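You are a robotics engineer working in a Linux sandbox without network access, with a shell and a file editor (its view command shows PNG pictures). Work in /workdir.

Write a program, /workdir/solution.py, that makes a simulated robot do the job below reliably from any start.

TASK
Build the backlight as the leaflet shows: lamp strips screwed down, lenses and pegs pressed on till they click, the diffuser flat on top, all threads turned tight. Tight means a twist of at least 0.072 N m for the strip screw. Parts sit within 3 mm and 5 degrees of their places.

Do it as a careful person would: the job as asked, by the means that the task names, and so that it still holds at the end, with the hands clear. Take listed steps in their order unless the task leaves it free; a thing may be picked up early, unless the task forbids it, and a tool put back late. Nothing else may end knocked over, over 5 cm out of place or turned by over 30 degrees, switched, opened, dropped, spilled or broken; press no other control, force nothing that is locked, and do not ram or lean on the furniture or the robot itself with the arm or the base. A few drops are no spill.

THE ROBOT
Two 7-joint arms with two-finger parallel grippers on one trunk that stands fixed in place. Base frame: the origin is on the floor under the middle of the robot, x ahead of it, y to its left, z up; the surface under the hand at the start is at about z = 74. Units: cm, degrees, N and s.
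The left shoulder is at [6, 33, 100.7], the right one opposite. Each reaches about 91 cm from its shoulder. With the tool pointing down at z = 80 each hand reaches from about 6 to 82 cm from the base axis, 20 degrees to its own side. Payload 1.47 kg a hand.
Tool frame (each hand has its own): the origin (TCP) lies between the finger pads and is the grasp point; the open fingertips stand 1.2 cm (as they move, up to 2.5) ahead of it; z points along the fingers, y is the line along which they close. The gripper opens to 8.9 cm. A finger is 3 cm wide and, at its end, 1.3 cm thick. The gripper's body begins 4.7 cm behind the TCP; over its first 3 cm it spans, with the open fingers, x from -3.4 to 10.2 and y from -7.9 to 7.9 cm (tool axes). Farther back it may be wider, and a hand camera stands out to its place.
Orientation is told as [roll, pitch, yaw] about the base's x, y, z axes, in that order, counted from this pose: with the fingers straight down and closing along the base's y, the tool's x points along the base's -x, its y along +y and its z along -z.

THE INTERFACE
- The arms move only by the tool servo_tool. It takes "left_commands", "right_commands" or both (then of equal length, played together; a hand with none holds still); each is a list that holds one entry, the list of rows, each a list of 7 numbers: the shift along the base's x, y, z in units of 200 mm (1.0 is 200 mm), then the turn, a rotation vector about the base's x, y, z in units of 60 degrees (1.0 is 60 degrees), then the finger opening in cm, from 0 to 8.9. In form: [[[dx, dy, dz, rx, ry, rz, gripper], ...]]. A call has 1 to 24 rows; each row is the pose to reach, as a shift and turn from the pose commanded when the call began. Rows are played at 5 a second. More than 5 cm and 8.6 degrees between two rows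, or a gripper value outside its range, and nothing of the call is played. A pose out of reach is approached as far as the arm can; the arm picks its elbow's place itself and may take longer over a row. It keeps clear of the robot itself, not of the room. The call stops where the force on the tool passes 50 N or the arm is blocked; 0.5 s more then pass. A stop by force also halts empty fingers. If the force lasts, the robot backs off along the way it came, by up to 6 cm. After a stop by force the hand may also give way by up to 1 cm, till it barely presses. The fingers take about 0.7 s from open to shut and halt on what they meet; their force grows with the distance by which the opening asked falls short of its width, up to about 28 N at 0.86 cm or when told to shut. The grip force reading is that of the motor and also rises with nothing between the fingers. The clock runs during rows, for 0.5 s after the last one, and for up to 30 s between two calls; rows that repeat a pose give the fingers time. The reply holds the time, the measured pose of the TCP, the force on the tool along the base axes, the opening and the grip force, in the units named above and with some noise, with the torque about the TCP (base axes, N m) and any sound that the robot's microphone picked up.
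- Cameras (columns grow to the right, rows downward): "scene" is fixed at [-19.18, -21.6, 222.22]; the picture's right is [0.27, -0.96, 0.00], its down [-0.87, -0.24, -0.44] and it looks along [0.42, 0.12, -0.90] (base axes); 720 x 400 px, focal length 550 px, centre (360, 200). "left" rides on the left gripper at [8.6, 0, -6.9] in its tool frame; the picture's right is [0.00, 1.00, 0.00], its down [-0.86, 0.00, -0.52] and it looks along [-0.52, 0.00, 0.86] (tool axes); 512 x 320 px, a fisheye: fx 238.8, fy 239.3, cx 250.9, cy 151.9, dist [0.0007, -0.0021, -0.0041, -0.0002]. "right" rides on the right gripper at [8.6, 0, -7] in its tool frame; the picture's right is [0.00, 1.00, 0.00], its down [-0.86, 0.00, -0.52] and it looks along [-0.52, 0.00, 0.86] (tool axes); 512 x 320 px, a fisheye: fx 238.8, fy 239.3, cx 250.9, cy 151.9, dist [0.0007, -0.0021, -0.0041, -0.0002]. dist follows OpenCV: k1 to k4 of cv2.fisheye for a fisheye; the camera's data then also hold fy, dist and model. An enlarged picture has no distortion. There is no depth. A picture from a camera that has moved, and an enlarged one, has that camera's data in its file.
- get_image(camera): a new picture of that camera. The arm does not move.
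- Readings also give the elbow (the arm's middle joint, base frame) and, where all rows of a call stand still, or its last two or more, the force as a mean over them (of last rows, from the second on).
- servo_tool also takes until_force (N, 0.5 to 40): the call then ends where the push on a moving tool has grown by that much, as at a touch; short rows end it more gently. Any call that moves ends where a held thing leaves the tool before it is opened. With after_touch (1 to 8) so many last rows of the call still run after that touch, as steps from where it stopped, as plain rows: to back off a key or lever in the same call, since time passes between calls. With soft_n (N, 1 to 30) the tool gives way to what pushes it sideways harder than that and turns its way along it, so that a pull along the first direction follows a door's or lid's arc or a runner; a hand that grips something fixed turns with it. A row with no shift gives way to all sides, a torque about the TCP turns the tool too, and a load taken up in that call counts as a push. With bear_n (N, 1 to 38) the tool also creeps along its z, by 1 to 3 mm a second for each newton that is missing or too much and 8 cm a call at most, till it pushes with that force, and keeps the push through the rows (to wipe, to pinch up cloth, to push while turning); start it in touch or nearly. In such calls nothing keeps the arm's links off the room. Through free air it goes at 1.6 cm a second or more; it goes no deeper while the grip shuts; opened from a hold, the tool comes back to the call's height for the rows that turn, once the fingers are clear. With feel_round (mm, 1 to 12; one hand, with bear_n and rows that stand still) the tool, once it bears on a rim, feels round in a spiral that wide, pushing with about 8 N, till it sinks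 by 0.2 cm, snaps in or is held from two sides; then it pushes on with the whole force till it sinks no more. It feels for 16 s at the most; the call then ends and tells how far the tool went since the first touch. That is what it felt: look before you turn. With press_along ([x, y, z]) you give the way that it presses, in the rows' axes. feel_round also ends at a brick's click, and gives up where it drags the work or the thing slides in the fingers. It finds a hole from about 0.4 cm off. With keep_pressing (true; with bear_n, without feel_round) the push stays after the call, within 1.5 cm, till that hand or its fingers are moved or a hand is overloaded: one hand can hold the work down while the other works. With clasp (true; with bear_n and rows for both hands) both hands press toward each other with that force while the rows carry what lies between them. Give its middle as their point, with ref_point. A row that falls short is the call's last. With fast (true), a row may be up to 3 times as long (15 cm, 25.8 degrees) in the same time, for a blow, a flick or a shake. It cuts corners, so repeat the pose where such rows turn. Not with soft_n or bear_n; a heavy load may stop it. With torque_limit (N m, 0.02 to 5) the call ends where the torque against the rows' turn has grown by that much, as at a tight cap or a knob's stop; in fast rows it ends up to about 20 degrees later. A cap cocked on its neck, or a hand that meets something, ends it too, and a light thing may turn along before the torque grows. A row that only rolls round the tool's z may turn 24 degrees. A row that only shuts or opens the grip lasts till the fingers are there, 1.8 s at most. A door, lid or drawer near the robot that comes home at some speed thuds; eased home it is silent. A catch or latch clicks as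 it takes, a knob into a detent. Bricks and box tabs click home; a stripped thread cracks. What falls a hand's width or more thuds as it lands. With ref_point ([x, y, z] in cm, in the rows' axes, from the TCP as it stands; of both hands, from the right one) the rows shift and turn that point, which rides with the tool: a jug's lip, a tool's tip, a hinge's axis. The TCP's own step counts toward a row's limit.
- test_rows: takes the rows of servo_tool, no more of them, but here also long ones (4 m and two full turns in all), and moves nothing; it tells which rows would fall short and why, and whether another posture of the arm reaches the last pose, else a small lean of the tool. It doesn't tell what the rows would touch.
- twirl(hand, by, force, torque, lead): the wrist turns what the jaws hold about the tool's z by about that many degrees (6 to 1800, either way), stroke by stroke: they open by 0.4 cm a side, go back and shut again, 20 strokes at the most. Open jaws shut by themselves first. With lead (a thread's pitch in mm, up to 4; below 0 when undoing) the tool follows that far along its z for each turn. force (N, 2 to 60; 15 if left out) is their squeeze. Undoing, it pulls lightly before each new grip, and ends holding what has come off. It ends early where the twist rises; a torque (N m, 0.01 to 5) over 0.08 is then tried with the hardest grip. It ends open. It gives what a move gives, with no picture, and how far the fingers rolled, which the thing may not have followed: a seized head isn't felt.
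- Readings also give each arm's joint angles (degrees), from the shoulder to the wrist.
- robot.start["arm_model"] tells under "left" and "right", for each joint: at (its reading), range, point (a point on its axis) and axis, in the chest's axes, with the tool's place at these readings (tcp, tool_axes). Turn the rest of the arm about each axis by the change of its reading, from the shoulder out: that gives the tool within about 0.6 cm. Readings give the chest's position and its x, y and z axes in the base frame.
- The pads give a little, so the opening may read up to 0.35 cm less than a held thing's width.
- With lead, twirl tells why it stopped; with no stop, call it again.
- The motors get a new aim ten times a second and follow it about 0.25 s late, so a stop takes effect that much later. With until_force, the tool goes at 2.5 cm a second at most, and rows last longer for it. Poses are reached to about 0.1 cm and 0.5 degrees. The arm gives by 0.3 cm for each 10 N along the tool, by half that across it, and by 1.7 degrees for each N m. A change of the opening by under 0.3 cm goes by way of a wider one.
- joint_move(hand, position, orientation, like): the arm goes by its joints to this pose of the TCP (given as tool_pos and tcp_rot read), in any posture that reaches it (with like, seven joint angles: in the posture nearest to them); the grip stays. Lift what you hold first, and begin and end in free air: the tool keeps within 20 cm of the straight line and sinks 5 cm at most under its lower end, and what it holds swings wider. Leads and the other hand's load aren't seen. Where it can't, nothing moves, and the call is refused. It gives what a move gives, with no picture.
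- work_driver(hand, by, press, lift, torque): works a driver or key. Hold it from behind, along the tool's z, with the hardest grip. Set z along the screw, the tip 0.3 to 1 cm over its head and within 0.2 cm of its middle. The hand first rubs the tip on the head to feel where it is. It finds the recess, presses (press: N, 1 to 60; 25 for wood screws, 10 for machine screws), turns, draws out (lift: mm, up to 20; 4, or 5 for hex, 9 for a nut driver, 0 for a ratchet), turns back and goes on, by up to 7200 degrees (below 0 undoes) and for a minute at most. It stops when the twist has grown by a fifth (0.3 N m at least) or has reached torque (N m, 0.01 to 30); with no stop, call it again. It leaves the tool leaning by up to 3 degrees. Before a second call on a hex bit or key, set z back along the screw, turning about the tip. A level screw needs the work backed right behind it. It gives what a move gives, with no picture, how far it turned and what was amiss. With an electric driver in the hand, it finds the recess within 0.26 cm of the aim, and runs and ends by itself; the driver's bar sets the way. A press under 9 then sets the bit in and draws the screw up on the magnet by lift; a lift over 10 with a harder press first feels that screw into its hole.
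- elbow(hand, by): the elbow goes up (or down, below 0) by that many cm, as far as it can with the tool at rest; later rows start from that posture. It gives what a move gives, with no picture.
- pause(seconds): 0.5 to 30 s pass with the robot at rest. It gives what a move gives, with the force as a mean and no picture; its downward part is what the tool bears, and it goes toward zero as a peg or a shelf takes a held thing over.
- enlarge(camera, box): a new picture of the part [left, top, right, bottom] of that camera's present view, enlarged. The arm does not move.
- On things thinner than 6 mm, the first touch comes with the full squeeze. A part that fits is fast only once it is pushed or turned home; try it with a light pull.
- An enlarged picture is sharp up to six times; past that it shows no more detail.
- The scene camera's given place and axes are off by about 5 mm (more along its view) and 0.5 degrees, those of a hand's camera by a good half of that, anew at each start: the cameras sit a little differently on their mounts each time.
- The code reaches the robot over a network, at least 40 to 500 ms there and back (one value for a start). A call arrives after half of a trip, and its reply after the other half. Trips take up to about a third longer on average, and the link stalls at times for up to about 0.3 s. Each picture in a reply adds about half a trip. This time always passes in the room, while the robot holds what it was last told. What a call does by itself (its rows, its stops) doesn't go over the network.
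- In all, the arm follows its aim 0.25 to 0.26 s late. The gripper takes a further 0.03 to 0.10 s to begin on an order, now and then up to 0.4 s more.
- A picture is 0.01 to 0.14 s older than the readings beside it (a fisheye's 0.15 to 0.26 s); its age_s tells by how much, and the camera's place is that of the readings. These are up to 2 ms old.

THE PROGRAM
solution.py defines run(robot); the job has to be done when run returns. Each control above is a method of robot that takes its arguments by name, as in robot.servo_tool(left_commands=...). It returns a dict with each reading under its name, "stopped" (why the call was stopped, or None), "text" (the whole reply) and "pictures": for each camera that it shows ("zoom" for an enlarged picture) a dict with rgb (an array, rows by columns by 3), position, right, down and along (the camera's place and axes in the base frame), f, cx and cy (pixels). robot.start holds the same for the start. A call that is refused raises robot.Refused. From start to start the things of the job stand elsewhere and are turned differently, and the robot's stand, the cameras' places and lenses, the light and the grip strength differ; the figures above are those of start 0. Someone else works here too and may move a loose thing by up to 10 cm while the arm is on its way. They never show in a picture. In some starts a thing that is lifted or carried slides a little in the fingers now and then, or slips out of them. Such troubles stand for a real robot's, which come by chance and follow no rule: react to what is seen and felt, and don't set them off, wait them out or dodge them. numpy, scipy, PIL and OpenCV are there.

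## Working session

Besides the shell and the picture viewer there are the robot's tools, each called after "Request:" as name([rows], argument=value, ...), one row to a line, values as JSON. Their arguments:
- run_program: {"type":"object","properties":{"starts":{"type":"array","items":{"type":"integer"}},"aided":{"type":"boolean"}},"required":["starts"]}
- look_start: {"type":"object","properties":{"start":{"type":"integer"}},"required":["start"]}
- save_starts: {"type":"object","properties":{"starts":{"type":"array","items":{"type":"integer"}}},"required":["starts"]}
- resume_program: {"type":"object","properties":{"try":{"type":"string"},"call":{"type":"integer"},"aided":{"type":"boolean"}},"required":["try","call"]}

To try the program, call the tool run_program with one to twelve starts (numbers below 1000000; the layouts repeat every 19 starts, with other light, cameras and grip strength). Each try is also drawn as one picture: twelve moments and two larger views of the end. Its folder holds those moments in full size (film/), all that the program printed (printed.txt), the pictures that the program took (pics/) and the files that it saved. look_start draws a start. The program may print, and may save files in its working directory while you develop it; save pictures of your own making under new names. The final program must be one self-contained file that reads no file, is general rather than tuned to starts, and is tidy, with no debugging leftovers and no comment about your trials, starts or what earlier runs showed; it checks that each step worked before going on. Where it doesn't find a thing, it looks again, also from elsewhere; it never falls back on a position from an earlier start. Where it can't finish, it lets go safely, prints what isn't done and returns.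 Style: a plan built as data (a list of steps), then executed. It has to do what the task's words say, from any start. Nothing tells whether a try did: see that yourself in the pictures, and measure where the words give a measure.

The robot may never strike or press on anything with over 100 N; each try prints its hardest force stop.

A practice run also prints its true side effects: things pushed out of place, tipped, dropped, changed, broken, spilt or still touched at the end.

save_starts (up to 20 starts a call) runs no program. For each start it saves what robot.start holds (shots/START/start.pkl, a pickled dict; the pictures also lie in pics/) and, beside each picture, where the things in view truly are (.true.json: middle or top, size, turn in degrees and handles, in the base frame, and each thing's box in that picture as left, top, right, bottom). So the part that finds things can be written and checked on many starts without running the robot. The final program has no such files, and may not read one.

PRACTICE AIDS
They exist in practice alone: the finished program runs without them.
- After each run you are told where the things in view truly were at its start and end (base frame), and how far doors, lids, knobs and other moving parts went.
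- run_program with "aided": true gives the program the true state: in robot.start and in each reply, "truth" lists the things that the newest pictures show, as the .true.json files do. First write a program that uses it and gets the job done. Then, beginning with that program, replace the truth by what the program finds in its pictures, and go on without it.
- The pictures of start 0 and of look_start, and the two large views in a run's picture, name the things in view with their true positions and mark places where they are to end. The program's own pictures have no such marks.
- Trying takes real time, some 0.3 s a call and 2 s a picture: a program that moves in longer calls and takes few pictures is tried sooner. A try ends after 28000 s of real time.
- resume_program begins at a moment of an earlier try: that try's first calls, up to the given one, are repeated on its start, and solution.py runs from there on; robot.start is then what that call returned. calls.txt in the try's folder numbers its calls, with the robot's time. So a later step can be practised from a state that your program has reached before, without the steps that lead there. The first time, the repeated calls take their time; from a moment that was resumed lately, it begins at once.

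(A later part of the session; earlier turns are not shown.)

```bash
cd /workdir && ls && wc src/final/* && cat src/final/a_vision.py src/final/b_things.py
```

```text
__pycache__
ba0.py
build.sh
dv.py
ed.py
kin.py
last.sh
lg.sh
lib0.py
meas.py
mont.py
pics
resume.sh
runs
shots
show.py
solution.py
src
start0
tmp
vlib.py
  331  1702 14212 src/final/a_vision.py
  141   950  6653 src/final/b_things.py
  235  1355 11418 src/final/c_arm.py
  298  1805 14979 src/final/d_job.py
  269  1531 13086 src/final/e_take.py
  477  2600 23302 src/final/f_steps.py
   48   203  1733 src/final/g_run.py
   71   343  4707 src/final/z_dev.py
 1870 10489 90090 total
"""Builds the television backlight: strips, screws, lenses, pegs and diffuser.

Things are found by fitting their edges to the hand cameras' pictures. The job is a list of steps
(see make_plan); each step checks its own result and is tried again after a mishap.
Lengths are in cm, angles in degrees and forces in N.
"""
from contextlib import suppress
from dataclasses import dataclass, field
from functools import cache
from heapq import heapify, heappop, heappush
from itertools import product

import cv2
import numpy as np
from scipy.optimize import least_squares, minimize
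from scipy.spatial.transform import Rotation

X, Y, Z = np.eye(3)


class Mishap(Exception):
    """A step did not go as it should."""


class Stuck(Mishap):
    """The thing in the fingers holds fast."""


def check(condition, trouble):
    if not condition:
        raise Mishap(trouble)


# ---------------------------------------------------------------- geometry

def unit(v):
    return v / np.linalg.norm(v, axis=-1, keepdims=True)


def wrap(angle, near=0.0):
    """The same angle, within half a turn of `near`."""
    return near + (angle - near + 180) % 360 - 180


def heading(angle):
    angle = np.radians(angle)
    return np.stack([np.cos(angle), np.sin(angle), 0 * angle], axis=-1)


def bearing(v):
    return np.degrees(np.arctan2(v[1], v[0]))


def apart(a, b):
    """Distance as seen from above."""
    return np.linalg.norm(np.asarray(a)[..., :2] - np.asarray(b)[..., :2], axis=-1)


def turn(vector):
    return Rotation.from_rotvec(vector, degrees=True).as_matrix()


class Frame:
    """A place and three axes (the columns of `axes`)."""

    def __init__(self, at=(0, 0, 0), axes=np.eye(3)):
        self.at, self.axes = np.array(at, float), axes

    def __call__(self, points):
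        return self.at + np.asarray(points) @ self.axes.T

    def __matmul__(self, other):
        return Frame(self(other.at), self.axes @ other.axes)

    def local(self, points):
        return (np.asarray(points) - self.at) @ self.axes

    def inverse(self):
        return Frame(self.local([0, 0, 0]), self.axes.T)

    def moved(self, shift=(0, 0, 0), rotation=(0, 0, 0)):
        return Frame(self.at + shift, turn(rotation) @ self.axes)

    @property
    def yaw(self):
        return bearing(self.axes[:, 0])

    @property
    def tilt(self):
        return float(np.degrees(np.arccos(np.clip(self.axes[2, 2], -1, 1))))


# ---------------------------------------------------------------- shapes

class Shape:
    def likeness(self, view, frame):
        return view.match(self, frame)


class Drawing(Shape):
    """Fixed edges: straight pieces, and level circles given as (x, y, z, radius)."""

    def __init__(self, lines=(), circles=(), pitch=0.5):
        points, tangents = [], []
        for a, b in np.array(lines, float):
            count = int(np.ceil(np.linalg.norm(b - a) / pitch))
            points += list(a + np.outer((np.arange(count) + 0.5) / count, b - a))
            tangents += [unit(b - a)] * count
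        for *centre, radius in circles:
            points += [centre + radius * heading(a) for a in range(0, 360, 15)]
            tangents += [heading(a + 90) for a in range(0, 360, 15)]
        self.points, self.tangents = np.array(points), np.array(tangents)

    def edges(self, eye):
        return self.points, self.tangents


class Turned(Shape):
    """A body of revolution about z, given by its profile of (radius, height) from the bottom up."""

    def __init__(self, profile):
        self.r, self.h = np.array(profile, float).T

    def edges(self, eye, count=48):
        """Points and tangents of the rims and outlines that show from `eye`."""
        r, h, dr, dh = self.r, self.h, np.diff(self.r), np.diff(self.h)
        toward, distance = bearing(eye), apart(eye, [0, 0])
        angles = np.arange(count) * 360 / count
        spokes = heading(toward + angles)
        limit = dh * r[:-1] + dr * (eye[2] - h[:-1])
        facing = np.outer(dh * distance, np.cos(np.radians(angles))) > limit[:, None]
        bends = abs(np.diff(np.degrees(np.arctan2(dh, dr))))
        points, tangents = [], []
        for i in range(1, len(r) - 1):
            smooth = 1 < bends[i - 1] < 40  # such a rim shows only as an outline
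            shown = facing[i - 1] ^ facing[i] if smooth else facing[i - 1] | facing[i]
            shown &= np.arange(count) % round(r.max() / r[i]) == 0
            points += list(spokes[shown] * r[i] + Z * h[i])
            tangents += list(np.cross(Z, spokes[shown]))
        for i in np.flatnonzero(abs(limit) < abs(dh * distance)):
            graze = np.degrees(np.arccos(limit[i] / (dh[i] * distance)))
            foreshortened = np.hypot(dr[i], dh[i]) * distance / np.linalg.norm(eye)
            pieces = round(foreshortened * count / (2 * np.pi * r.max()))
            for spoke in heading(toward + graze), heading(toward - graze):
                for share in (np.arange(pieces) + 0.5) / max(pieces, 1):
                    points.append(spoke * (r[i] + share * dr[i]) + Z * (h[i] + share * dh[i]))
                    tangents.append(unit(spoke * dr[i] + Z * dh[i]))
        points, tangents = np.array(points), np.array(tangents)
        rays = points + unit(eye - points) * np.linspace(0.03, 3, 60)[:, None, None]
        body = np.interp(rays[..., 2], h + np.arange(len(h)) * 1e-6, r, 0, 0)
        clear = (apart(rays, [0, 0]) > body - 0.02).all(axis=0) & (abs(tangents @ unit(eye)) < 0.9)
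        return points[clear], tangents[clear]


class Rod(Turned):
    """A body of revolution about x."""

    SPINDLE = Frame(axes=turn(Y * 90))

    def edges(self, eye):
        return tuple(map(self.SPINDLE, super().edges(self.SPINDLE.local(eye))))


class Block:
    """A solid that reaches up to `top`, over these ranges of its frame's x and y."""

    def __init__(self, frame, x, y, top):
        self.top = frame @ Frame([np.mean(x), np.mean(y), top])
        self.half = np.array([np.ptp(x), np.ptp(y)]) / 2

    def is_under(self, point):
        return (abs(self.top.local(point)[:2]) < self.half).all()

    def gap(self, points):
        """How far these points are from it; below zero within it."""
        x, y, z = np.moveaxis(self.top.local(points), -1, 0)
        beyond = np.array([abs(x) - self.half[0], abs(y) - self.half[1], z])
        return np.linalg.norm(beyond.clip(0), axis=0) + beyond.max(axis=0).clip(None, 0)


def walls(frame, x, y, thickness, top):
    sides = [((end, end + step), y) for end, step in zip(x, (thickness, -thickness))]
    sides += [(x, (end, end + step)) for end, step in zip(y, (thickness, -thickness))]
    return [Block(frame, *side, top) for side in sides]


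def chain(corners, z):
    return [((*a, z), (*b, z)) for a, b in zip(corners, corners[1:])]


def rectangle(x, y, z):
    return chain([(x[0], y[0]), (x[1], y[0]), (x[1], y[1]), (x[0], y[1]), (x[0], y[0])], z)


def span(half):
    return -half, half


# ---------------------------------------------------------------- pictures

def sample(image, pixels):
    flat = np.reshape(pixels, (-1, pixels.shape[-2], 2)).astype(np.float32)
    values = cv2.remap(image, flat[..., 0], flat[..., 1], cv2.INTER_LINEAR)
    return values.reshape(*pixels.shape[:-1], -1)


class View:
    """A picture and its camera; `fix` (a shift and a turn) corrects how the camera is mounted."""

    FAINT = 0.03  # an edge with this contrast counts half

    def __init__(self, picture, fix=np.zeros(6)):
        self.picture, self.rgb, self.tensors = picture, picture["rgb"], {}
        axes = np.c_[picture["right"], picture["down"], picture["along"]]
        self.camera = Frame(picture["position"], axes) @ Frame(fix[:3], turn(fix[3:]))

    def project(self, points):
        p, seen = self.picture, self.camera.local(points)
        if p.get("model") == "fisheye":
            off_axis = apart(seen, [0, 0]) + 1e-9
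            angle = np.arctan2(off_axis, seen[..., 2])
            scale = angle * np.polyval([*p["dist"][::-1], 1], angle ** 2) / off_axis
            return seen[..., :2] * scale[..., None] * [p["f"], p["fy"]] + [p["cx"], p["cy"]]
        return seen[..., :2] / np.maximum(seen[..., 2:], 0.1) * p["f"] + [p["cx"], p["cy"]]

    def cast(self, pixels, z):
        """The points at height z that these pixels of an undistorted picture show."""
        p = self.picture
        flat = (np.asarray(pixels, float) - [p["cx"], p["cy"]]) / p["f"]
        rays = np.concatenate([flat, np.ones_like(flat[..., :1])], axis=-1) @ self.camera.axes.T
        return self.camera.at + rays * (z - self.camera.at[2]) / rays[..., 2:]

    def scale(self, point):
        """Pixels per cm at this point."""
        return self.picture["f"] / np.linalg.norm(point - self.camera.at)

    def shows(self, points, margin=0):
        pixels, size = self.project(points), np.array(self.rgb.shape[1::-1])
        return ((pixels > margin) & (pixels < size - 1 - margin)).all(axis=-1)

    def colour(self, points):
        """The logarithms of red and of blue to green, and of green itself, at these points."""
        red, green, blue = np.log(np.median(sample(self.rgb, self.project(points)), axis=0) + 10)
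        return np.array([red - green, blue - green, green])

    def from_above(self, centre, size, grain):
        """The square round `centre` as a camera at the same place would see it, looking down."""
        eye, count = self.camera.at, int(size / grain)
        cx, cy = (count - 1) / 2 + (eye - centre)[:2] * [1, -1] / grain
        flat = View(dict(rgb=None, position=eye, right=X, down=-Y, along=-Z,
                         f=(eye[2] - centre[2]) / grain, cx=cx, cy=cy))
        ground = flat.cast(np.mgrid[:count, :count].T, centre[2])
        blur = max(0.3, 0.4 * grain * self.scale(centre))
        flat.rgb = sample(cv2.GaussianBlur(self.rgb, (0, 0), blur), self.project(ground))
        return flat

    def tensor(self, blur):
        """For each pixel: the edge's doubled direction (two numbers) and its squared contrast."""
        if blur not in self.tensors:
            shade = cv2.GaussianBlur(np.log(self.rgb.astype(np.float32) + 20), (0, 0), blur)
            gx, gy = (cv2.Sobel(shade, -1, *d) * (0.31 * blur) for d in ((1, 0), (0, 1)))
            parts = gx * gx - gy * gy, 2 * gx * gy, gx * gx + gy * gy
            self.tensors[blur] = np.dstack([part.mean(axis=2) for part in parts]).astype("f")
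        return self.tensors[blur]

    def trace(self, points, tangents):
        """Where these edges lie in the picture, and the doubled directions of their normals."""
        pixels = self.project(points)
        dx, dy = unit(self.project(points + 0.01 * tangents) - pixels).T
        return pixels, np.c_[dy * dy - dx * dx, -2 * dx * dy]

    def contrast(self, points, tangents, blur):
        """How strong an edge the picture has along each of these edges."""
        pixels, normals = self.trace(points, tangents)
        found = sample(self.tensor(blur), pixels)
        return np.sqrt(np.abs(found[:, 2] + (found[:, :2] * normals).sum(axis=1)) / 2)

    def match(self, shape, frame):
        """From 0 (chance) to 1: how well the picture's edges run along those of the shape."""
        points, tangents = shape.edges(frame.local(self.camera.at))
        shown = self.shows(frame(points))
        if shown.mean() < 0.3:
            return 0.0
        pixels, normals = self.trace(frame(points[shown]), tangents[shown] @ frame.axes.T)
        found = sample(self.tensor(1.5), pixels)
        return np.mean((found[:, :2] * normals).sum(axis=1) / (found[:, 2] + self.FAINT ** 2))


def search(view, shape, postures, centre, size, grain, least):
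    """Where in the square round `centre` the shape may be: (match, frame), the best first."""
    outlines = [shape.edges(Frame(centre, axes).local(view.camera.at)) for axes in postures]
    reach = int(max(np.linalg.norm(points, axis=1).max() for points, _ in outlines) / grain) + 4
    flat = view.from_above(centre, size + 2 * reach * grain, grain)
    tensor = flat.tensor(1.0)
    directions = tensor[..., :2] / (tensor[..., 2:] + np.float32(View.FAINT ** 2))
    maps = []
    for axes, (points, tangents) in zip(postures, outlines):
        pixels, normals = flat.trace(centre + points @ axes.T, tangents @ axes.T)
        columns, rows = np.rint(pixels - flat.project(centre) + reach).astype(int).T
        stencil = np.zeros((2 * reach + 1, 2 * reach + 1, 2), np.float32)
        np.add.at(stencil, (rows.clip(0, 2 * reach), columns.clip(0, 2 * reach)), normals)
        maps.append(cv2.matchTemplate(directions, stencil / len(points), cv2.TM_CCORR))
    best, which = np.max(maps, axis=0), np.argmax(maps, axis=0)
    peaks = np.argwhere((best >= cv2.dilate(best, np.ones((7, 7)))) & (best > least))
    found = [(best[row, column],
              Frame(flat.cast([column + reach, row + reach], centre[2]),
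                    postures[which[row, column]])) for row, column in peaks]
    return sorted(found, key=lambda item: -item[0])


def refine(views, shape, frame, shifts=(X, Y), turns=(), blurs=(4.0, 2.0, 1.2)):
    """Moves the frame along `shifts` and about `turns` till the shape's edges fit the views."""
    for blur in blurs:
        outlines = [shape.edges(frame.local(view.camera.at)) for view in views]
        step = blur / min(view.scale(frame.at) for view in views)
        lever = np.radians(np.linalg.norm(outlines[0][0], axis=1).max())
        basis = step * np.array([[*s, 0, 0, 0] for s in shifts]
                                + [[0, 0, 0, *(t / lever)] for t in turns])

        def misfit(amounts):
            trial = frame.moved(*np.split(amounts @ basis, 2))
            edges = [view.contrast(trial(points), tangents @ trial.axes.T, blur)
                     for view, (points, tangents) in zip(views, outlines)]
            return 1e-3 * amounts @ amounts - np.mean([np.log(e + 0.03).mean() for e in edges])

        simplex = np.vstack([np.zeros(len(basis)), 0.7 * np.eye(len(basis))])
        options = dict(initial_simplex=simplex, xatol=0.04, fatol=1.0)
        best = minimize(misfit, simplex[0], method="Nelder-Mead", options=options).x
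        frame = frame.moved(*np.split(best @ basis, 2))
    return frame

# ---------------------------------------------------------------- the things of the job

# The pan's frame lies on the middle of its floor; x runs toward the strips' connectors.
PAN_HALF, PAN_WALL = (18.05, 11.3), 1.3
PAN_FLOOR = 0.88  # above the table
PAN_RIM, PAN_GUIDES = 2.32, 3.2  # above the floor
LANES = (4.5, -4.5)
LEDS = (-10.0, -3.6, 3.6, 10.0)
PINS = (-13.2, 12.0)
PEG_HOLES = (-12.5, -4.5, 4.5, 12.5)
PAN_HOLES = [(0, y, 0) for y in LANES] + [(x, 0, 0) for x in PEG_HOLES]
STRIP_WIDTH, STRIP_TOP, LED_TOP = 1.8, 0.2, 0.46
STRIP_SPANS = span(14.5), span(STRIP_WIDTH / 2)
CONNECTOR, CONNECTOR_WIDTH = Frame([13.75, 0, 0.12]), 1.5  # where fingertips take it
DIFFUSER_HALF, DIFFUSER_THICKNESS = (17.45, 10.7), 0.2


def rim_piece(x, y):
    """The top of the pan's wall at one corner, up to the notches in the sides next to it."""
    outer, inner = PAN_HALF, np.subtract(PAN_HALF, PAN_WALL)
    corners = [(2.5, inner[1]), inner, (inner[0], 2.5), (outer[0], 2.5), outer, (2.5, outer[1])]
    return chain(np.multiply(corners + corners[:1] * (y < 0), [x, y]).tolist(), PAN_RIM)


PAN = Drawing([line for x in (1, -1) for y in (1, -1) for line in rim_piece(x, y)])
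HOLE = Drawing(circles=[(0, 0, 0, 0.25)])
LED = Drawing(circles=[(0, 0, 0, 0.36)])
# The frames of a strip and of the diffuser lie on the middles of their upper faces.
STRIP = Drawing(rectangle(*STRIP_SPANS, 0), [(x, 0, 0, 0.25) for x in (0, *PINS)]
                + [(x, 0, LED_TOP - STRIP_TOP, 0.36) for x in LEDS])
DIFFUSER = Drawing(rectangle(*map(span, DIFFUSER_HALF), 0))


class Screwdriver(Rod):
    """Its frame lies in its handle; x runs toward its tip. The handle's ends are orange."""

    def likeness(self, view, frame):
        ends = [frame(X * end + 0.5 * heading(np.arange(0, 360, 30))) for end in (2.3, -5.9)]
        redness = min(view.colour(end)[0] for end in ends)
        return view.match(self, frame) - 3 * max(0, 0.25 - redness)


DRIVER_WIDTH, DRIVER_TIP = 3.4, Frame(X * 13.7)
DRIVER = Screwdriver([(0, -6.9), (0.9, -6.8), (1.45, -6.2), (1.65, -5.3), (1.6, -1.5), (1.3, 1),
                      (1.35, 3), (1, 3.6), (0.29, 3.6), (0.29, 12.6), (0.08, 13.7), (0, 13.7)])
BIT = Rod([(0.29, -4), (0.29, -1.1), (0.08, 0), (0, 0)])

# The strips come on a mat with a rim, two rails and a holder; a tray of cables lies beyond it.
# The mat's frame lies on the table under its middle; x runs away from the robot.
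MAT_SPANS, TRAY_SPANS = (span(16), span(11.35)), ((19.8, 45), (-20.2, 11.9))
RAILS = [((x - 0.45, x + 0.45), (4.4, 10.65), 1.6) for x in span(7.07)]
HOLDER = (2.45, 13.8), (-4.5, 2.55), 1.4
HOLDER_HOLES = [(x, y, 1.4) for x in (4, 8, 12.5) for y in (-3, 1)]
CRADLE = Frame([-3.6, -8.25, 1.8])  # where the screwdriver lies
DRIVER_ROOM = [((-10.3, 0.2), (-9.4, -7.6), 2.9), ((-9.5, -0.4), (-10.1, -6.9), 3.6),
               ((-9.6, -2.4), (-10.6, -6.4), 1.3), ((0, 10.4), (-8.9, -8.1), 2.4)]
CABLES = (21.8, 45), (-19.5, 11), 1.0
TABLE_SPANS = (-20.3, 50), (-130, 15.5)
MAT = Drawing(rectangle(span(15.9), span(11.2), 0.6) + rectangle(*HOLDER),
              [(*hole, 0.25) for hole in HOLDER_HOLES])


def mat_surfaces(mat):
    """What parts may lie on, on the mat and near it."""
    return [Block(mat, *block) for block in (HOLDER, *RAILS)] + [
        block for spans in (MAT_SPANS, TRAY_SPANS)
        for block in (Block(mat, *spans, 0.4), *walls(mat, *spans, 0.5, 0.8))]


def mat_clutter(mat, point):
    """The screwdriver, the cables, and the leaflet's slope, as near to the point as it may be."""
    leaflet = mat @ Frame(X * max(19, mat.local(point)[0] + 2.5), turn(Y * -55))
    blocks = [Block(mat, *block) for block in (*DRIVER_ROOM, CABLES)]
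    return [*blocks, Block(leaflet, (0, 40), (-75, -21.5), 0)]


class Part(Turned):
    """A sort of small part. Its frame lies on its axis, in the middle of its widest piece."""

    def __init__(self, name, profile, tint, brightness, bite, mark, mark_z, seat_z):
        r, h = np.array(profile).T
        body = h[r == r.max()]
        super().__init__(np.c_[r, h - body.mean()])
        self.name, self.radius, self.foot = name, r.max(), body.mean()
        self.half_body = np.ptp(body) / 2
        self.tint, self.brightness = tint, brightness  # log of red and of blue to green; green
        self.bite = bite  # how far the fingertips reach past the frame
        self.mark, self.mark_z = mark, mark_z  # what shows where it goes, and how high in the pan
        self.seat_z = seat_z + self.foot  # the height of its frame in the pan when it is home

    def depth(self, frame):
        """How far its lowest point lies under its frame."""
        tilt = np.radians(frame.tilt)
        return (self.r * np.sin(tilt) - self.h * np.cos(tilt)).max()

    def block(self, frame):
        """The room that it takes."""
        length = np.ptp(self.h) if not is_standing(frame) else 0
        half = span(max(self.radius, 0.7 * length))
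        return Block(Frame(frame.at), half, half, self.depth(frame @ Frame(axes=INVERTED[0])))

    def likeness(self, view, frame):
        """The match of the edges, less what is wrong with the colour."""
        spots = self.radius * np.linspace(0.3, 0.85, 36)[:, None] * heading(np.arange(36) * 50)
        colour, (low, high) = view.colour(frame(spots)), np.log(np.add(self.brightness, 10))
        wrong = apart(colour, self.tint) + max(0, low - colour[2], colour[2] - high)
        return view.match(self, frame) - 3 * max(0, wrong - 0.13)


LENS = Part("lens", [(0, 0), (0.4, 0), (0.88, 0), (0.88, 0.68), (0.745, 0.86), (0, 0.86)],
            tint=(-0.09, 0.0), brightness=(70, 255), bite=0.08,
            mark=LED, mark_z=LED_TOP, seat_z=STRIP_TOP)
PEG = Part("peg", [(0, 0), (0.25, 0), (0.25, 0.6), (0.65, 0.6), (0.65, 1.5), (0.29, 1.5),
                   (0.07, 2.8), (0, 2.8)],
           tint=(0.11, -0.39), brightness=(50, 255), bite=0.25,
           mark=HOLE, mark_z=0, seat_z=-0.6)
SCREW = Part("screw", [(0, 0), (0.25, 0), (0.25, 0.65), (0.44, 0.65), (0.44, 1.0), (0.35, 1.1),
                       (0.28, 1.1), (0, 1.1)],
             tint=(-0.02, 0.02), brightness=(0, 75), bite=0.22,
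             mark=HOLE, mark_z=STRIP_TOP, seat_z=STRIP_TOP - 0.65)


def spun(first, last, step):
    return [turn(Z * angle) for angle in np.arange(first, last, step)]


UPRIGHT, INVERTED = [np.eye(3)], [turn(X * 180)]
LEANING = [axes @ turn(Y * 20) for axes in spun(0, 360, 45)]
LYING = [axes @ turn(Y * 90) for axes in spun(0, 360, 20)]
ANY_POSTURE = UPRIGHT + INVERTED + LYING


def is_upright(frame):
    return frame.tilt < 40


def is_standing(frame):
    """Upright or upside down."""
    return abs(frame.tilt - 90) > 50
```

```bash
cd /workdir && cat src/final/c_arm.py src/final/d_job.py
```

```text
# ---------------------------------------------------------------- an arm

OPEN = 8.9
FINGER_HALF_WIDTH = 1.6
FLIP = np.diag([1.0, -1.0, -1.0])


def tip_length(opening):
    """How far the fingertips stand ahead of the TCP."""
    return 5.5 * np.sqrt(1 - ((opening - 1.8) / 11) ** 2) - 3.0


@cache
def hand_points(width, play):
    """Points on the hand, in the tool's frame, as its fingers shut on a thing of this width."""
    across = np.linspace(*span(FINGER_HALF_WIDTH), 22)
    outline = [(x, up) for x in across for up in (0, 1)]
    outline += [(x, up) for x in span(FINGER_HALF_WIDTH) for up in np.r_[0.15:1.8:0.15, 2:7:0.5]]
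    fingers = [(x, side * y / 2, tip_length(2) - up) for x, up in outline for side in (-1, 1)
               for y in np.linspace(width, width + play + (1.5 if up < 1 else 2.6), 4)]
    body = [(x, y, -4.3) for x in (-3.6, 0, 3.6) for y in np.linspace(-8.8, 8.8, 13)]
    camera = [(11.2, y, z) for y in (-3, 0, 3) for z in (-4.5, -9)]
    wrist = [5 * heading(angle) - Z * z for angle in range(0, 360, 30) for z in (10, 15, 20)]
    return np.array(fingers + body + camera + wrist)


def downward(at, yaw):
    """The tool pointing down, with its camera on the side toward `yaw`."""
    return Frame(at, turn(Z * yaw) @ FLIP)


class Arm:
    """Moves one arm. A pose is x, y, z, roll, pitch and a yaw that counts the wrist's windings."""

    WRIST_RANGE = 155  # either way, with the tool pointing down

    def __init__(self, robot, side):
        self.robot, self.side, self.sign = robot, side, 1 if side == "left" else -1
        self.shoulder = np.array([6.0, 33.0 * self.sign, 100.7])
        self.fix = np.zeros(6)  # the correction of its camera's mounting
        self.grip = OPEN
        self.load = self.held = None  # the shape in the fingers, and its frame in the tool's
        self.lean = 0  # the tool's lean at which that thing can be set down
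        self.clicked = False
        self.read(robot.start)
        self.eye = View(robot.get_image(camera=side)["pictures"][side])
        self.eye.camera = self.tool.inverse() @ self.eye.camera

    def read(self, reply):
        self.reply = reply  #D
        names = "tool_pos", "tcp_rot", "joint angles", "opening", "contact_force"
        at, angles, joints, self.opening, self.force = (reply[f"{self.side}_{n}"] for n in names)
        turned = Rotation.from_euler("xyz", angles, degrees=True).as_matrix()
        self.tool = Frame(at, turned @ np.diag([-1.0, 1.0, -1.0]))
        self.pose = self.pose_of(self.tool, self.sign * joints[6])
        self.clicked |= "heard: snap" in reply["text"]

    def outward(self, point):
        return bearing(point - self.shoulder)

    def pose_of(self, tool, winding=None):
        """The wrist is wound least with the tool down, but far round with the hand lying flat."""
        roll, pitch, yaw = Rotation.from_matrix(tool.axes @ FLIP).as_euler("xyz", degrees=True)
        if winding is None:
            winding = 170 * self.sign * (abs(roll) > 30)
        return np.r_[tool.at, roll, pitch, wrap(yaw, self.outward(tool.at) + winding)]

    def margin(self, *points):
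        """By how much the worst of these points lies within the reach of the upright tool."""
        distance = apart(points, self.shoulder)
        return min(distance.min() - 23, 71 - distance.max())

    def within(self, point, nearest, farthest):
        """The point, moved into this range of distances from the shoulder."""
        distance = apart(point, self.shoulder)
        return point + heading(self.outward(point)) * (np.clip(distance, nearest, farthest) - distance)

    def can_face(self, tool):
        return abs(wrap(tool.yaw - self.outward(tool.at))) < self.WRIST_RANGE

    def rows(self, poses, grips=None):
        turns = Rotation.from_euler("xyz", np.array(poses)[:, 3:], degrees=True)
        turns = turns * Rotation.from_euler("xyz", self.pose[3:], degrees=True).inv()
        shifts = np.array(poses)[:, :3] - self.pose[:3]
        grips = grips or [self.grip] * len(poses)
        rows = np.c_[shifts / 20, turns.as_rotvec(degrees=True) / 60, grips]
        return {f"{self.side}_commands": [rows.tolist()]}

    def servo(self, poses, grips=None, **options):
        """Plays one call; tells whether it ended at the force or the torque that was asked."""
        try:
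            reply = self.robot.servo_tool(**self.rows(poses, grips), **options)
        except self.robot.Refused as refusal:
            raise Mishap(f"the {self.side} arm's move was refused: {refusal}")
        self.read(reply)
        self.say(options) if options or reply["stopped"] or "heard" in reply["text"] else None  #D
        dropped = "left the tool" in reply["text"]
        self.check_load(dropped)
        if dropped:  # the robot tells late of a loss that is known already
            return self.servo(poses, grips, **options)
        expected = "feel_round" in options and "it sank" in reply["text"]
        check(not reply["stopped"] or "asked" in reply["stopped"] or expected, reply["stopped"])
        return bool(reply["stopped"])

    def follow(self, stops, step=4.5, swing=8.0, rest=1, **options):
        """Goes through these poses; tells whether it ended early, as `options` ask."""
        while True:
            poses = [self.pose]
            for stop in stops:
                change = stop - poses[-1]
                count = max(0.5, np.linalg.norm(change[:3]) / step, abs(change[3:]).sum() / swing)
                poses += list(np.linspace(poses[-1], stop, int(np.ceil(count)) + 1)[1:])
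            poses = poses[1:] + poses[-1:] * rest
            batch, stops = (poses, []) if len(poses) <= 24 else (poses[:20], poses[20:len(poses) - rest])
            if self.servo(batch, **options):
                return True
            miss = batch[-1] - self.pose
            check(np.linalg.norm(miss[:3]) < 2 and abs(wrap(miss[3:])).max() < 20,
                  f"the {self.side} arm fell short")
            if not stops:
                return False

    def move(self, *tools, **options):
        return self.follow([self.pose_of(tool) for tool in tools], **options)

    def shift(self, vector, **options):
        return self.follow([self.pose + np.r_[vector, 0, 0, 0]], **options)

    def route(self, tool, height):
        """Up to `height` at least, across with little lean and wide of the shoulder, and down."""
        if self.load is DRIVER:
            height += max(0, (self.held @ DRIVER_TIP).at[2] - tip_length(2))
        end = self.pose_of(tool)
        start, over = self.pose.copy(), end.copy()
        top = max(start[2], end[2], height)
        start[2], over[2] = np.clip([start[2] + 6, end[2] + 6], height, top)
        first, last = (np.r_[self.within(p[:3], 25, 70), p[3], np.clip(p[4], -20, 1), p[5]]
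                       for p in (start, over))
        nearest = min(32, apart([first, last], self.shoulder).mean())
        middle = (first + last) / 2
        middle[:3] = self.within(np.r_[middle[:2], top], nearest, 70)
        stops = [start, first, middle, last, over, end]
        return [a for a, b in zip(stops, stops[1:]) if (a != b).any()] + [end]

    def travel(self, tool, height, grip=None):
        self.grip = self.grip if grip is None else grip
        self.follow(self.route(tool, height), rest=2)

    def carry(self, tool, height):
        self.follow(self.route(tool, height), step=3, rest=2)

    def reaches(self, *tools):
        """Asks the robot whether the arm can go to the first pose and on through the others."""
        stops = [self.pose, *self.route(tools[0], 0), *map(self.pose_of, tools[1:])]
        poses = [pose for a, b in zip(stops, stops[1:]) for pose in np.linspace(a, b, 4)[1:]]
        reply = self.robot.test_rows(**self.rows(poses))
        return "would fall short" not in reply["text"]

    def settle(self, tool, within=0.05):
        """Creeps onto the pose, since the joints stick a little."""
        for _ in range(6):
            miss = self.pose_of(tool) - self.pose
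            if np.linalg.norm(miss * [1, 1, 0.5, 0.05, 0.05, 0.1]) < within:
                break
            self.follow([self.pose + 0.6 * miss], rest=0)
        log("   settled", _, self.pose_of(tool) - self.pose)  #D
        check(np.linalg.norm(tool.at - self.tool.at) < 0.25, f"the {self.side} arm is held up")

    def set_grip(self, opening):
        self.grip = opening
        self.servo([self.pose] * 3)

    def grasp(self, shape, frame, width):
        """Shuts on the thing at `frame`, which the fingers then centre."""
        self.held = self.tool.inverse() @ frame
        self.held.at[1] *= abs(self.held.at[1]) > 0.3
        self.set_grip(max(0, width - 1.0))
        log("   grasp", self.opening, width, self.held.at)  #D
        if abs(self.opening - width) > min(0.2, width / 2):
            self.release(width + 1.0)
            raise Mishap("the fingers did not shut on the thing as they should")
        self.load = shape

    def lift(self):
        if self.shift(Z * 3, step=1.0, until_force=4.5):
            self.release(self.opening + 1.0)
            raise Stuck("it does not come loose")

    def drive(self, torque):
        """Works the screwdriver for a while; tells whether the twist has come to `torque`."""
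        try:
            reply = self.robot.work_driver(hand=self.side, by=2400, press=10, lift=4, torque=torque)
        except self.robot.Refused as refusal:
            raise Mishap(f"the screwdriver could not be worked: {refusal}")
        self.read(reply)
        log("   drive", torque, self.pose, self.opening, reply["stopped"], reply["time"], [l for l in reply["text"].split("\n") if not l.startswith(("left", "right", "chest", "time"))])  #D
        self.check_load()
        return "torque asked" in reply["text"]

    def check_load(self, dropped=False):
        if self.load and (dropped or self.opening < self.grip + 0.1):
            self.load = None
            raise Mishap(f"the {self.side} hand lost what it held")

    def release(self, opening):
        self.load = None
        self.set_grip(opening)

    def zoom(self, point, size):
        """An enlarged picture of about `size` cm round the point."""
        point = self.tool.local(point)
        middle, half = self.eye.project(point), max(16, size * self.eye.scale(point) / 2)
        limits = np.tile(self.eye.rgb.shape[1::-1], 2)
        box = np.rint(np.r_[middle - half, middle + half].clip(0, limits)).astype(int)
        check((box[2:] - box[:2]).min() > 10, "the place to look at is out of sight")
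        reply = self.robot.enlarge(camera=self.side, box=box.tolist())
        return View(reply["pictures"]["zoom"], self.fix)

    def peer(self, point, distance):
        """Brings the camera straight over the point, with the wrist at a comfortable place."""
        def effort(yaw):
            wrist = point - 11 * heading(yaw)
            return (max(0, abs(apart(wrist, self.shoulder) - 47) - 9) + max(0, 30 - wrist[0])
                    + abs(yaw - self.pose[5]) / 60)

        yaw = min(self.outward(point) + np.arange(-120, 121, 15), key=effort)
        axes = turn(Z * yaw) @ turn(Y * -19) @ FLIP
        tool = Frame(point + Z * distance - axes @ self.eye.camera.at, axes)
        self.travel(tool, 0, None if self.load else OPEN)

    def park(self):
        spot = self.shoulder + [24, 22 * self.sign, 0]
        self.travel(downward(spot, self.outward(spot)), 0)


# ---------------------------------------------------------------- the workplace

SURE = 0.68  # a likeness above this is seldom a mistake


@dataclass
class Sighting:
    shape: object
    frame: Frame
    likeness: float
    blocked: list = field(default_factory=list)  # where the fingertips were kept from going


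def sight(view, shape, frame, size, least, postures=UPRIGHT):
    """The shape's frame in the square round where it is expected, or None."""
    grain = 1.6 / view.scale(frame.at)
    found = search(view, shape, [axes @ frame.axes for axes in postures], frame.at, size, grain, 0.2)
    fits = [refine([view], shape, guess, turns=[Z] * (len(postures) > 1), blurs=(2.0, 1.2))
            for _, guess in found[:3]]
    best = max(fits, key=lambda fit: view.match(shape, fit), default=None)
    note("sight", [view], shape, best, frame) if size != 2.4 else None  #D
    return best if best and view.match(shape, best) > least else None


def with_slope(views, shape, frame):
    """The frame of a long thing, with its height and slope refined if that fits clearly better."""
    fits = [frame] + [refine(views, shape, frame, (X, Y, Z), [frame.axes[:, 1], Z], blurs)
                      for blurs in ((2.0, 1.2), (4.0, 2.0, 1.2))]
    return max(fits, key=lambda fit: views[-1].match(shape, fit) + 0.05 * (fit is frame))


def fit_part(views, part, frame):
    """Refines a part's frame, either way round; leaning or upside down only if that fits better."""
    first, last = (unit(view.camera.at - frame.at) for view in (views[0], views[-1]))
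    shifts = (X, Y, Z) if first @ last < 0.92 else (X, Y)
    fits = []
    for guess in frame, frame @ Frame(axes=INVERTED[0]):
        if is_standing(guess):
            plumb = Frame(guess.at, (UPRIGHT if is_upright(guess) else INVERTED)[0])
            fits.append(refine(views, part, plumb, shifts))
        if is_upright(guess):
            fits.append(refine(views, part, guess, shifts, (X, Y), (6.0, 3.0, 1.5)))
        if not is_standing(guess):
            turns = [Z, unit(np.cross(Z, guess.axes[:, 2]))][:len(views)]
            fits.append(refine(views, part, guess, shifts, turns))
    log("      fits", [(round(fit.tilt), round(np.mean([view.match(part, fit) for view in views]), 2).item()) for fit in fits]) if len(views) > 1 else None  #D
    return max(fits, key=lambda fit: np.mean([view.match(part, fit) for view in views]) - doubt(fit))


def doubt(frame):
    """By how much a part must fit better in this posture than upright."""
    return np.interp(frame.tilt, [0, 1, 7, 40, 140, 180], [0, 1, 0.08, 0.05, 0.05, 0.11])


def identify(view, part, ground):
    """The frame of such a part near this point of the ground, however it lies, or None."""
    fits = []
    for postures in UPRIGHT, LEANING, LYING:
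        middle = ground + Z * part.depth(Frame(axes=postures[0]))
        fits += [fit_part([view], part, guess)
                 for _, guess in search(view, part, postures, middle, 3, 0.035, 0.3)[:1]]
    best = max(fits, key=lambda fit: part.likeness(view, fit) - doubt(fit), default=None)
    note("identify", [view], part, best)  #D
    return best if best and part.likeness(view, best) > 0.55 else None


def crossing(views, points):
    """Where the lines of sight through these points meet; if nearly parallel, at the first point."""
    across = [np.eye(3) - np.outer(ray, ray)
              for ray in (unit(point - view.camera.at) for view, point in zip(views, points))]
    across[0] += 0.015 * np.eye(3)
    return np.linalg.solve(sum(across), sum(a @ point for a, point in zip(across, points)))


class Bench:
    """Knows where things are, and finds them."""

    def __init__(self, robot):
        self.robot = robot
        self.left, self.right = self.arms = Arm(robot, "left"), Arm(robot, "right")
        self.active = None
        self.table = 74.0
        self.pan = self.mat = self.cradle = None
        self.fumbles = []  # where the fingers failed to grip a long thing
        self.trouble = None  # where the last mishap happened
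        self.wanted = {STRIP: len(LANES), SCREW: len(LANES), LENS: len(LANES) * len(LEDS),
                       PEG: len(PEG_HOLES)}
        self.fitted = []  # shapes, with their places in the pan
        self.sightings, self.mistaken, self.surveys = [], [], 0

    @property
    def clear_height(self):
        """The height of the TCP at which the fingers and their load pass over everything."""
        return self.table + 8.0

    def use(self, arm):
        """Sends the other arm aside, if that one was at work; with a load it stays over the table."""
        other = self.other(arm)
        if self.active is not arm and other.load:
            aside = np.r_[self.pan(X * -31 * other.sign)[:2], self.clear_height]
            other.carry(Frame(aside, other.tool.axes), self.clear_height)
        elif self.active is not arm:
            other.park()
        self.active = arm
        return arm

    def arm_for(self, *points):
        """The arm that reaches these points best; the one at work, if it does so easily."""
        return max(self.arms, key=lambda arm: min(arm.margin(*points), 5) + (arm is self.active))

    def look_down(self, point, distance):
        """Brings the camera of an empty hand straight over the point; gives that arm."""
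        arm = self.arm_for(point)
        arm = self.use(self.other(arm) if arm.load else arm)
        arm.peer(point, distance)
        return arm

    def other(self, arm):
        return self.left if arm is self.right else self.right

    def locate(self, shape, postures, first, height):
        """The frame of a large thing that lies at about this height over the table.

        After a mishap it is looked for in the pan and where that was; then from over `first`, and
        then all over the table.
        """
        lookouts = sorted(([x, y] for x in (36, 52) for y in range(-60, 61, 20)),
                          key=lambda spot: apart(spot, first))
        loose = shape not in (PAN, MAT)
        dropped = loose and self.trouble is not None
        for spot in ([self.pan.at, self.trouble] if dropped else []) + [first, *lookouts]:
            spot = np.r_[spot[:2], self.table]
            view = self.look_down(spot, 37).zoom(spot, 48)
            hits = [frame for _, frame in search(view, shape, postures, spot + Z * height, 30, 0.2, 0.25)
                    if not self.is_fitted(shape, frame.at)]
            fits = [refine([view], shape, frame, turns=[Z], blurs=(2.0, 1.2))
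                    for frame in sorted(hits[:150], key=lambda hit: -shape.likeness(view, hit))[:6]]
            best = max(fits, key=lambda fit: shape.likeness(view, fit), default=None)
            if best and loose:
                best = with_slope([view], shape, best)
            note("locate", [view], shape, best)  #D
            if best and shape.likeness(view, best) > 0.55:
                return best
        raise Mishap("it was not found")

    def marks(self):
        """The round things that show in the pan: fitted parts, and the holes that are still open."""
        parts = [(*(place + Z * shape.half_body), shape.radius)
                 for shape, place in self.fitted if shape is not STRIP]
        holes = [(*hole, 0.25) for hole in PAN_HOLES if all(apart(hole, part) > 1 for part in parts)]
        marks = Drawing(circles=parts + holes)
        marks.name = "PAN_MARKS"  #D
        return marks

    def find_pan(self):
        """Finds the pan's rim in a wide view, then the marks on its floor in a close one."""
        pan = self.locate(PAN, spun(-135, -44, 2), self.pan.at if self.pan else (42, -14), PAN_FLOOR)
        view = self.active.zoom(pan.at, 28)
        self.pan = sight(view, self.marks(), pan, 4, 0.4, spun(-1, 1.1, 0.5)) or pan
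        return view

    def find_mat(self):
        """Without it, what is in the fingers' way there has to be found by touch."""
        with suppress(Mishap):
            self.mat = self.locate(MAT, spun(-20, 21, 2), self.pan([-32, 2, 0]), 0)

    def feel_floor(self):
        """Takes the heights from a touch on the pan's floor."""
        arm = self.use(self.arm_for(self.pan.at))
        arm.travel(downward(self.pan.at + Z * 4.5, arm.outward(self.pan.at)), self.clear_height, 0)
        check(arm.shift(Z * -4, step=0.2, until_force=3), "the pan's floor was not felt")
        floor = arm.tool.at[2] - tip_length(arm.opening)
        log("floor", floor)  #D
        arm.shift(Z * 5)
        self.table, self.pan.at[2] = floor - PAN_FLOOR, floor

    def calibrate(self, arm):
        """Corrects the mounting of the arm's camera by the pan's holes, seen from several sides."""
        self.use(arm)
        seen = []
        for along, height, side in (-4, 18, 0), (-1, 9, 0), (-6, 9, 100), (-11, 9, 0), (-6, 9, -100):
            middle = self.pan([along, 0, 0])
            arm.travel(downward(middle + Z * height, arm.outward(middle) + side), 0, OPEN)
            view = arm.zoom(middle, 17)
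            for hole in PAN_HOLES:
                if view.shows(self.pan(hole), margin=30):
                    found = sight(view, HOLE, Frame(self.pan(hole)), 2.4, 0.6)
                    seen += [(view, hole, view.project(found.at))] if found else []
        check(len(seen) >= 12, f"the {arm.side} camera saw too few of the pan's holes")

        def pan_of(x):
            return self.pan.moved([x[6], x[7], 0], Z * x[8])

        def misfits(x):
            errors = [(View(view.picture, x[:6]).project(pan_of(x)(hole)) - pixel)
                      / view.scale(self.pan(hole)) / 0.02 for view, hole, pixel in seen]
            return np.r_[np.ravel(errors), x[:6] / 0.4]

        fit = least_squares(misfits, least_squares(misfits, np.zeros(9)).x, loss="cauchy")
        log("calibrated", arm.side, len(seen), fit.x, np.sort(abs(fit.fun))[[len(fit.fun) // 2, -5, -1]] * 0.02)  #D
        check(np.median(abs(fit.fun)) < 2, f"the {arm.side} camera's pictures disagree")
        arm.fix, self.pan = fit.x[:6], pan_of(fit.x)

    def surfaces(self):
        spans = [span(half) for half in PAN_HALF]
        pan = [Block(self.pan, *spans, 0), *walls(self.pan, *spans, PAN_WALL, PAN_RIM)]
        return pan + (mat_surfaces(self.mat) if self.mat else [])

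    def ground(self, point):
        """How high a thing stands there."""
        tops = [block.top.at[2] for block in self.surfaces() if block.is_under(point)]
        return max(tops, default=self.table)

    def obstacles(self, point, foot):
        """What stands round the thing at this point and rises above its foot."""
        blocks = self.surfaces() + walls(self.pan, *map(span, PAN_HALF), 0.5, PAN_GUIDES)
        blocks += [s.shape.block(s.frame) for s in self.sightings
                   if s.likeness > SURE and apart(s.frame.at, point) > 0.8]
        for shape, place in self.fitted:
            frame = self.pan @ Frame(place)
            blocks.append(Block(frame, *STRIP_SPANS, 0) if shape is STRIP else shape.block(frame))
        blocks += mat_clutter(self.mat, point) if self.mat else []
        return [block for block in blocks if block.top.at[2] > foot + 0.15
                and block.gap(point) < 4 + 6 * (block.top.at[2] - foot)]

    def is_fitted(self, shape, point):
        return any(other is shape and apart(point, self.pan(place)) < (3 if shape is STRIP else 0.8)
                   for other, place in self.fitted)

    def is_known(self, shape, point):
        return self.is_fitted(shape, point) or any(
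            s.shape is shape and apart(s.frame.at, point) < 1.3 for s in self.sightings + self.mistaken)

    def distrust(self, point):
        """Bolts beside the table and the holder's holes look like screws."""
        if not self.mat:
            return 0
        on_table = Block(self.mat, *TABLE_SPANS, 0).is_under(point)
        return 0.2 * (apart(self.mat(HOLDER_HOLES), point).min() < 0.6) if on_table else 1

    def scan(self, spot, postures):
        """Looks for loose parts round a spot of the table, in four enlarged pictures."""
        spot = np.r_[spot[:2], self.table]
        arm = self.look_down(spot, 32)
        for tile in [spot + [x, y, 0] for x in (-6.7, 6.7) for y in (-6.7, 6.7)]:
            view = arm.zoom(tile, 18)
            for part in filter(self.wanted.get, (SCREW, LENS, PEG)):
                middle = tile + Z * (0.3 + part.foot)
                hits = search(view, part, postures, middle, 15, part.radius / 11, 0.45)
                for _, frame in sorted(hits, key=lambda hit: -part.likeness(view, hit[1]))[:8]:
                    if not self.is_known(part, frame.at) and part.likeness(view, frame) > 0.3:
                        self.note_sighting(view, part, frame)

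    def note_sighting(self, view, part, frame):
        middle = view.cast(view.project(frame.at), self.ground(frame.at) + part.depth(frame))
        turns = [] if is_standing(frame) else [Z]
        frame = refine([view], part, Frame(middle, frame.axes), turns=turns, blurs=[1.5])
        likeness = part.likeness(view, frame) - doubt(frame) - self.distrust(frame.at)
        note("scan", [view], part, frame) if likeness > 0.5 else None  #D
        if likeness > 0.5:
            self.sightings.append(Sighting(part, frame, likeness))

    def survey(self):
        """Scans the table till all parts are seen; the next time from other places, and harder."""
        shift = [(0, 0), (-4, 8), (3, -8)][self.surveys % 3]
        postures = ANY_POSTURE if self.surveys else UPRIGHT
        self.surveys += 1
        self.sightings, self.mistaken = [], []
        for x, beside in (33, 16), (33, 40), (59, 40), (59, 16), (59, -8), (33, -8), (33, -32), (59, -32):
            self.scan(np.add([x, self.pan.at[1] + beside], shift), postures)
            sure = [s.shape for s in self.sightings if s.likeness > SURE]
            if all(sure.count(part) >= self.wanted[part] for part in (SCREW, LENS, PEG)):
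                break
        report(self)  #D

    def next_sighting(self, shape):
        """Of the likeliest sightings: one in the pan, where it is in the way, or the leftmost."""
        def likeliest():
            ranked = sorted((s for s in self.sightings if s.shape is shape), key=lambda s: -s.likeness)
            return [s for s in ranked[:self.wanted[shape]] if s.likeness > ranked[0].likeness - 0.3]

        if not likeliest():
            self.survey()
        check(likeliest(), "no loose one was found")
        return max(likeliest(), key=lambda s: (self.in_pan(s.frame.at), s.frame.at[1]))

    def in_pan(self, point):
        return bool((abs(self.pan.local(point)[:2]) < PAN_HALF).all())

    def forget(self, sighting):
        self.sightings = [s for s in self.sightings if s.shape is not sighting.shape
                          or apart(s.frame.at, sighting.frame.at) > 1.3]

    def give_up(self, sighting):
        """It is not looked for there again, till the next survey."""
        self.forget(sighting)
        self.mistaken.append(sighting)
```

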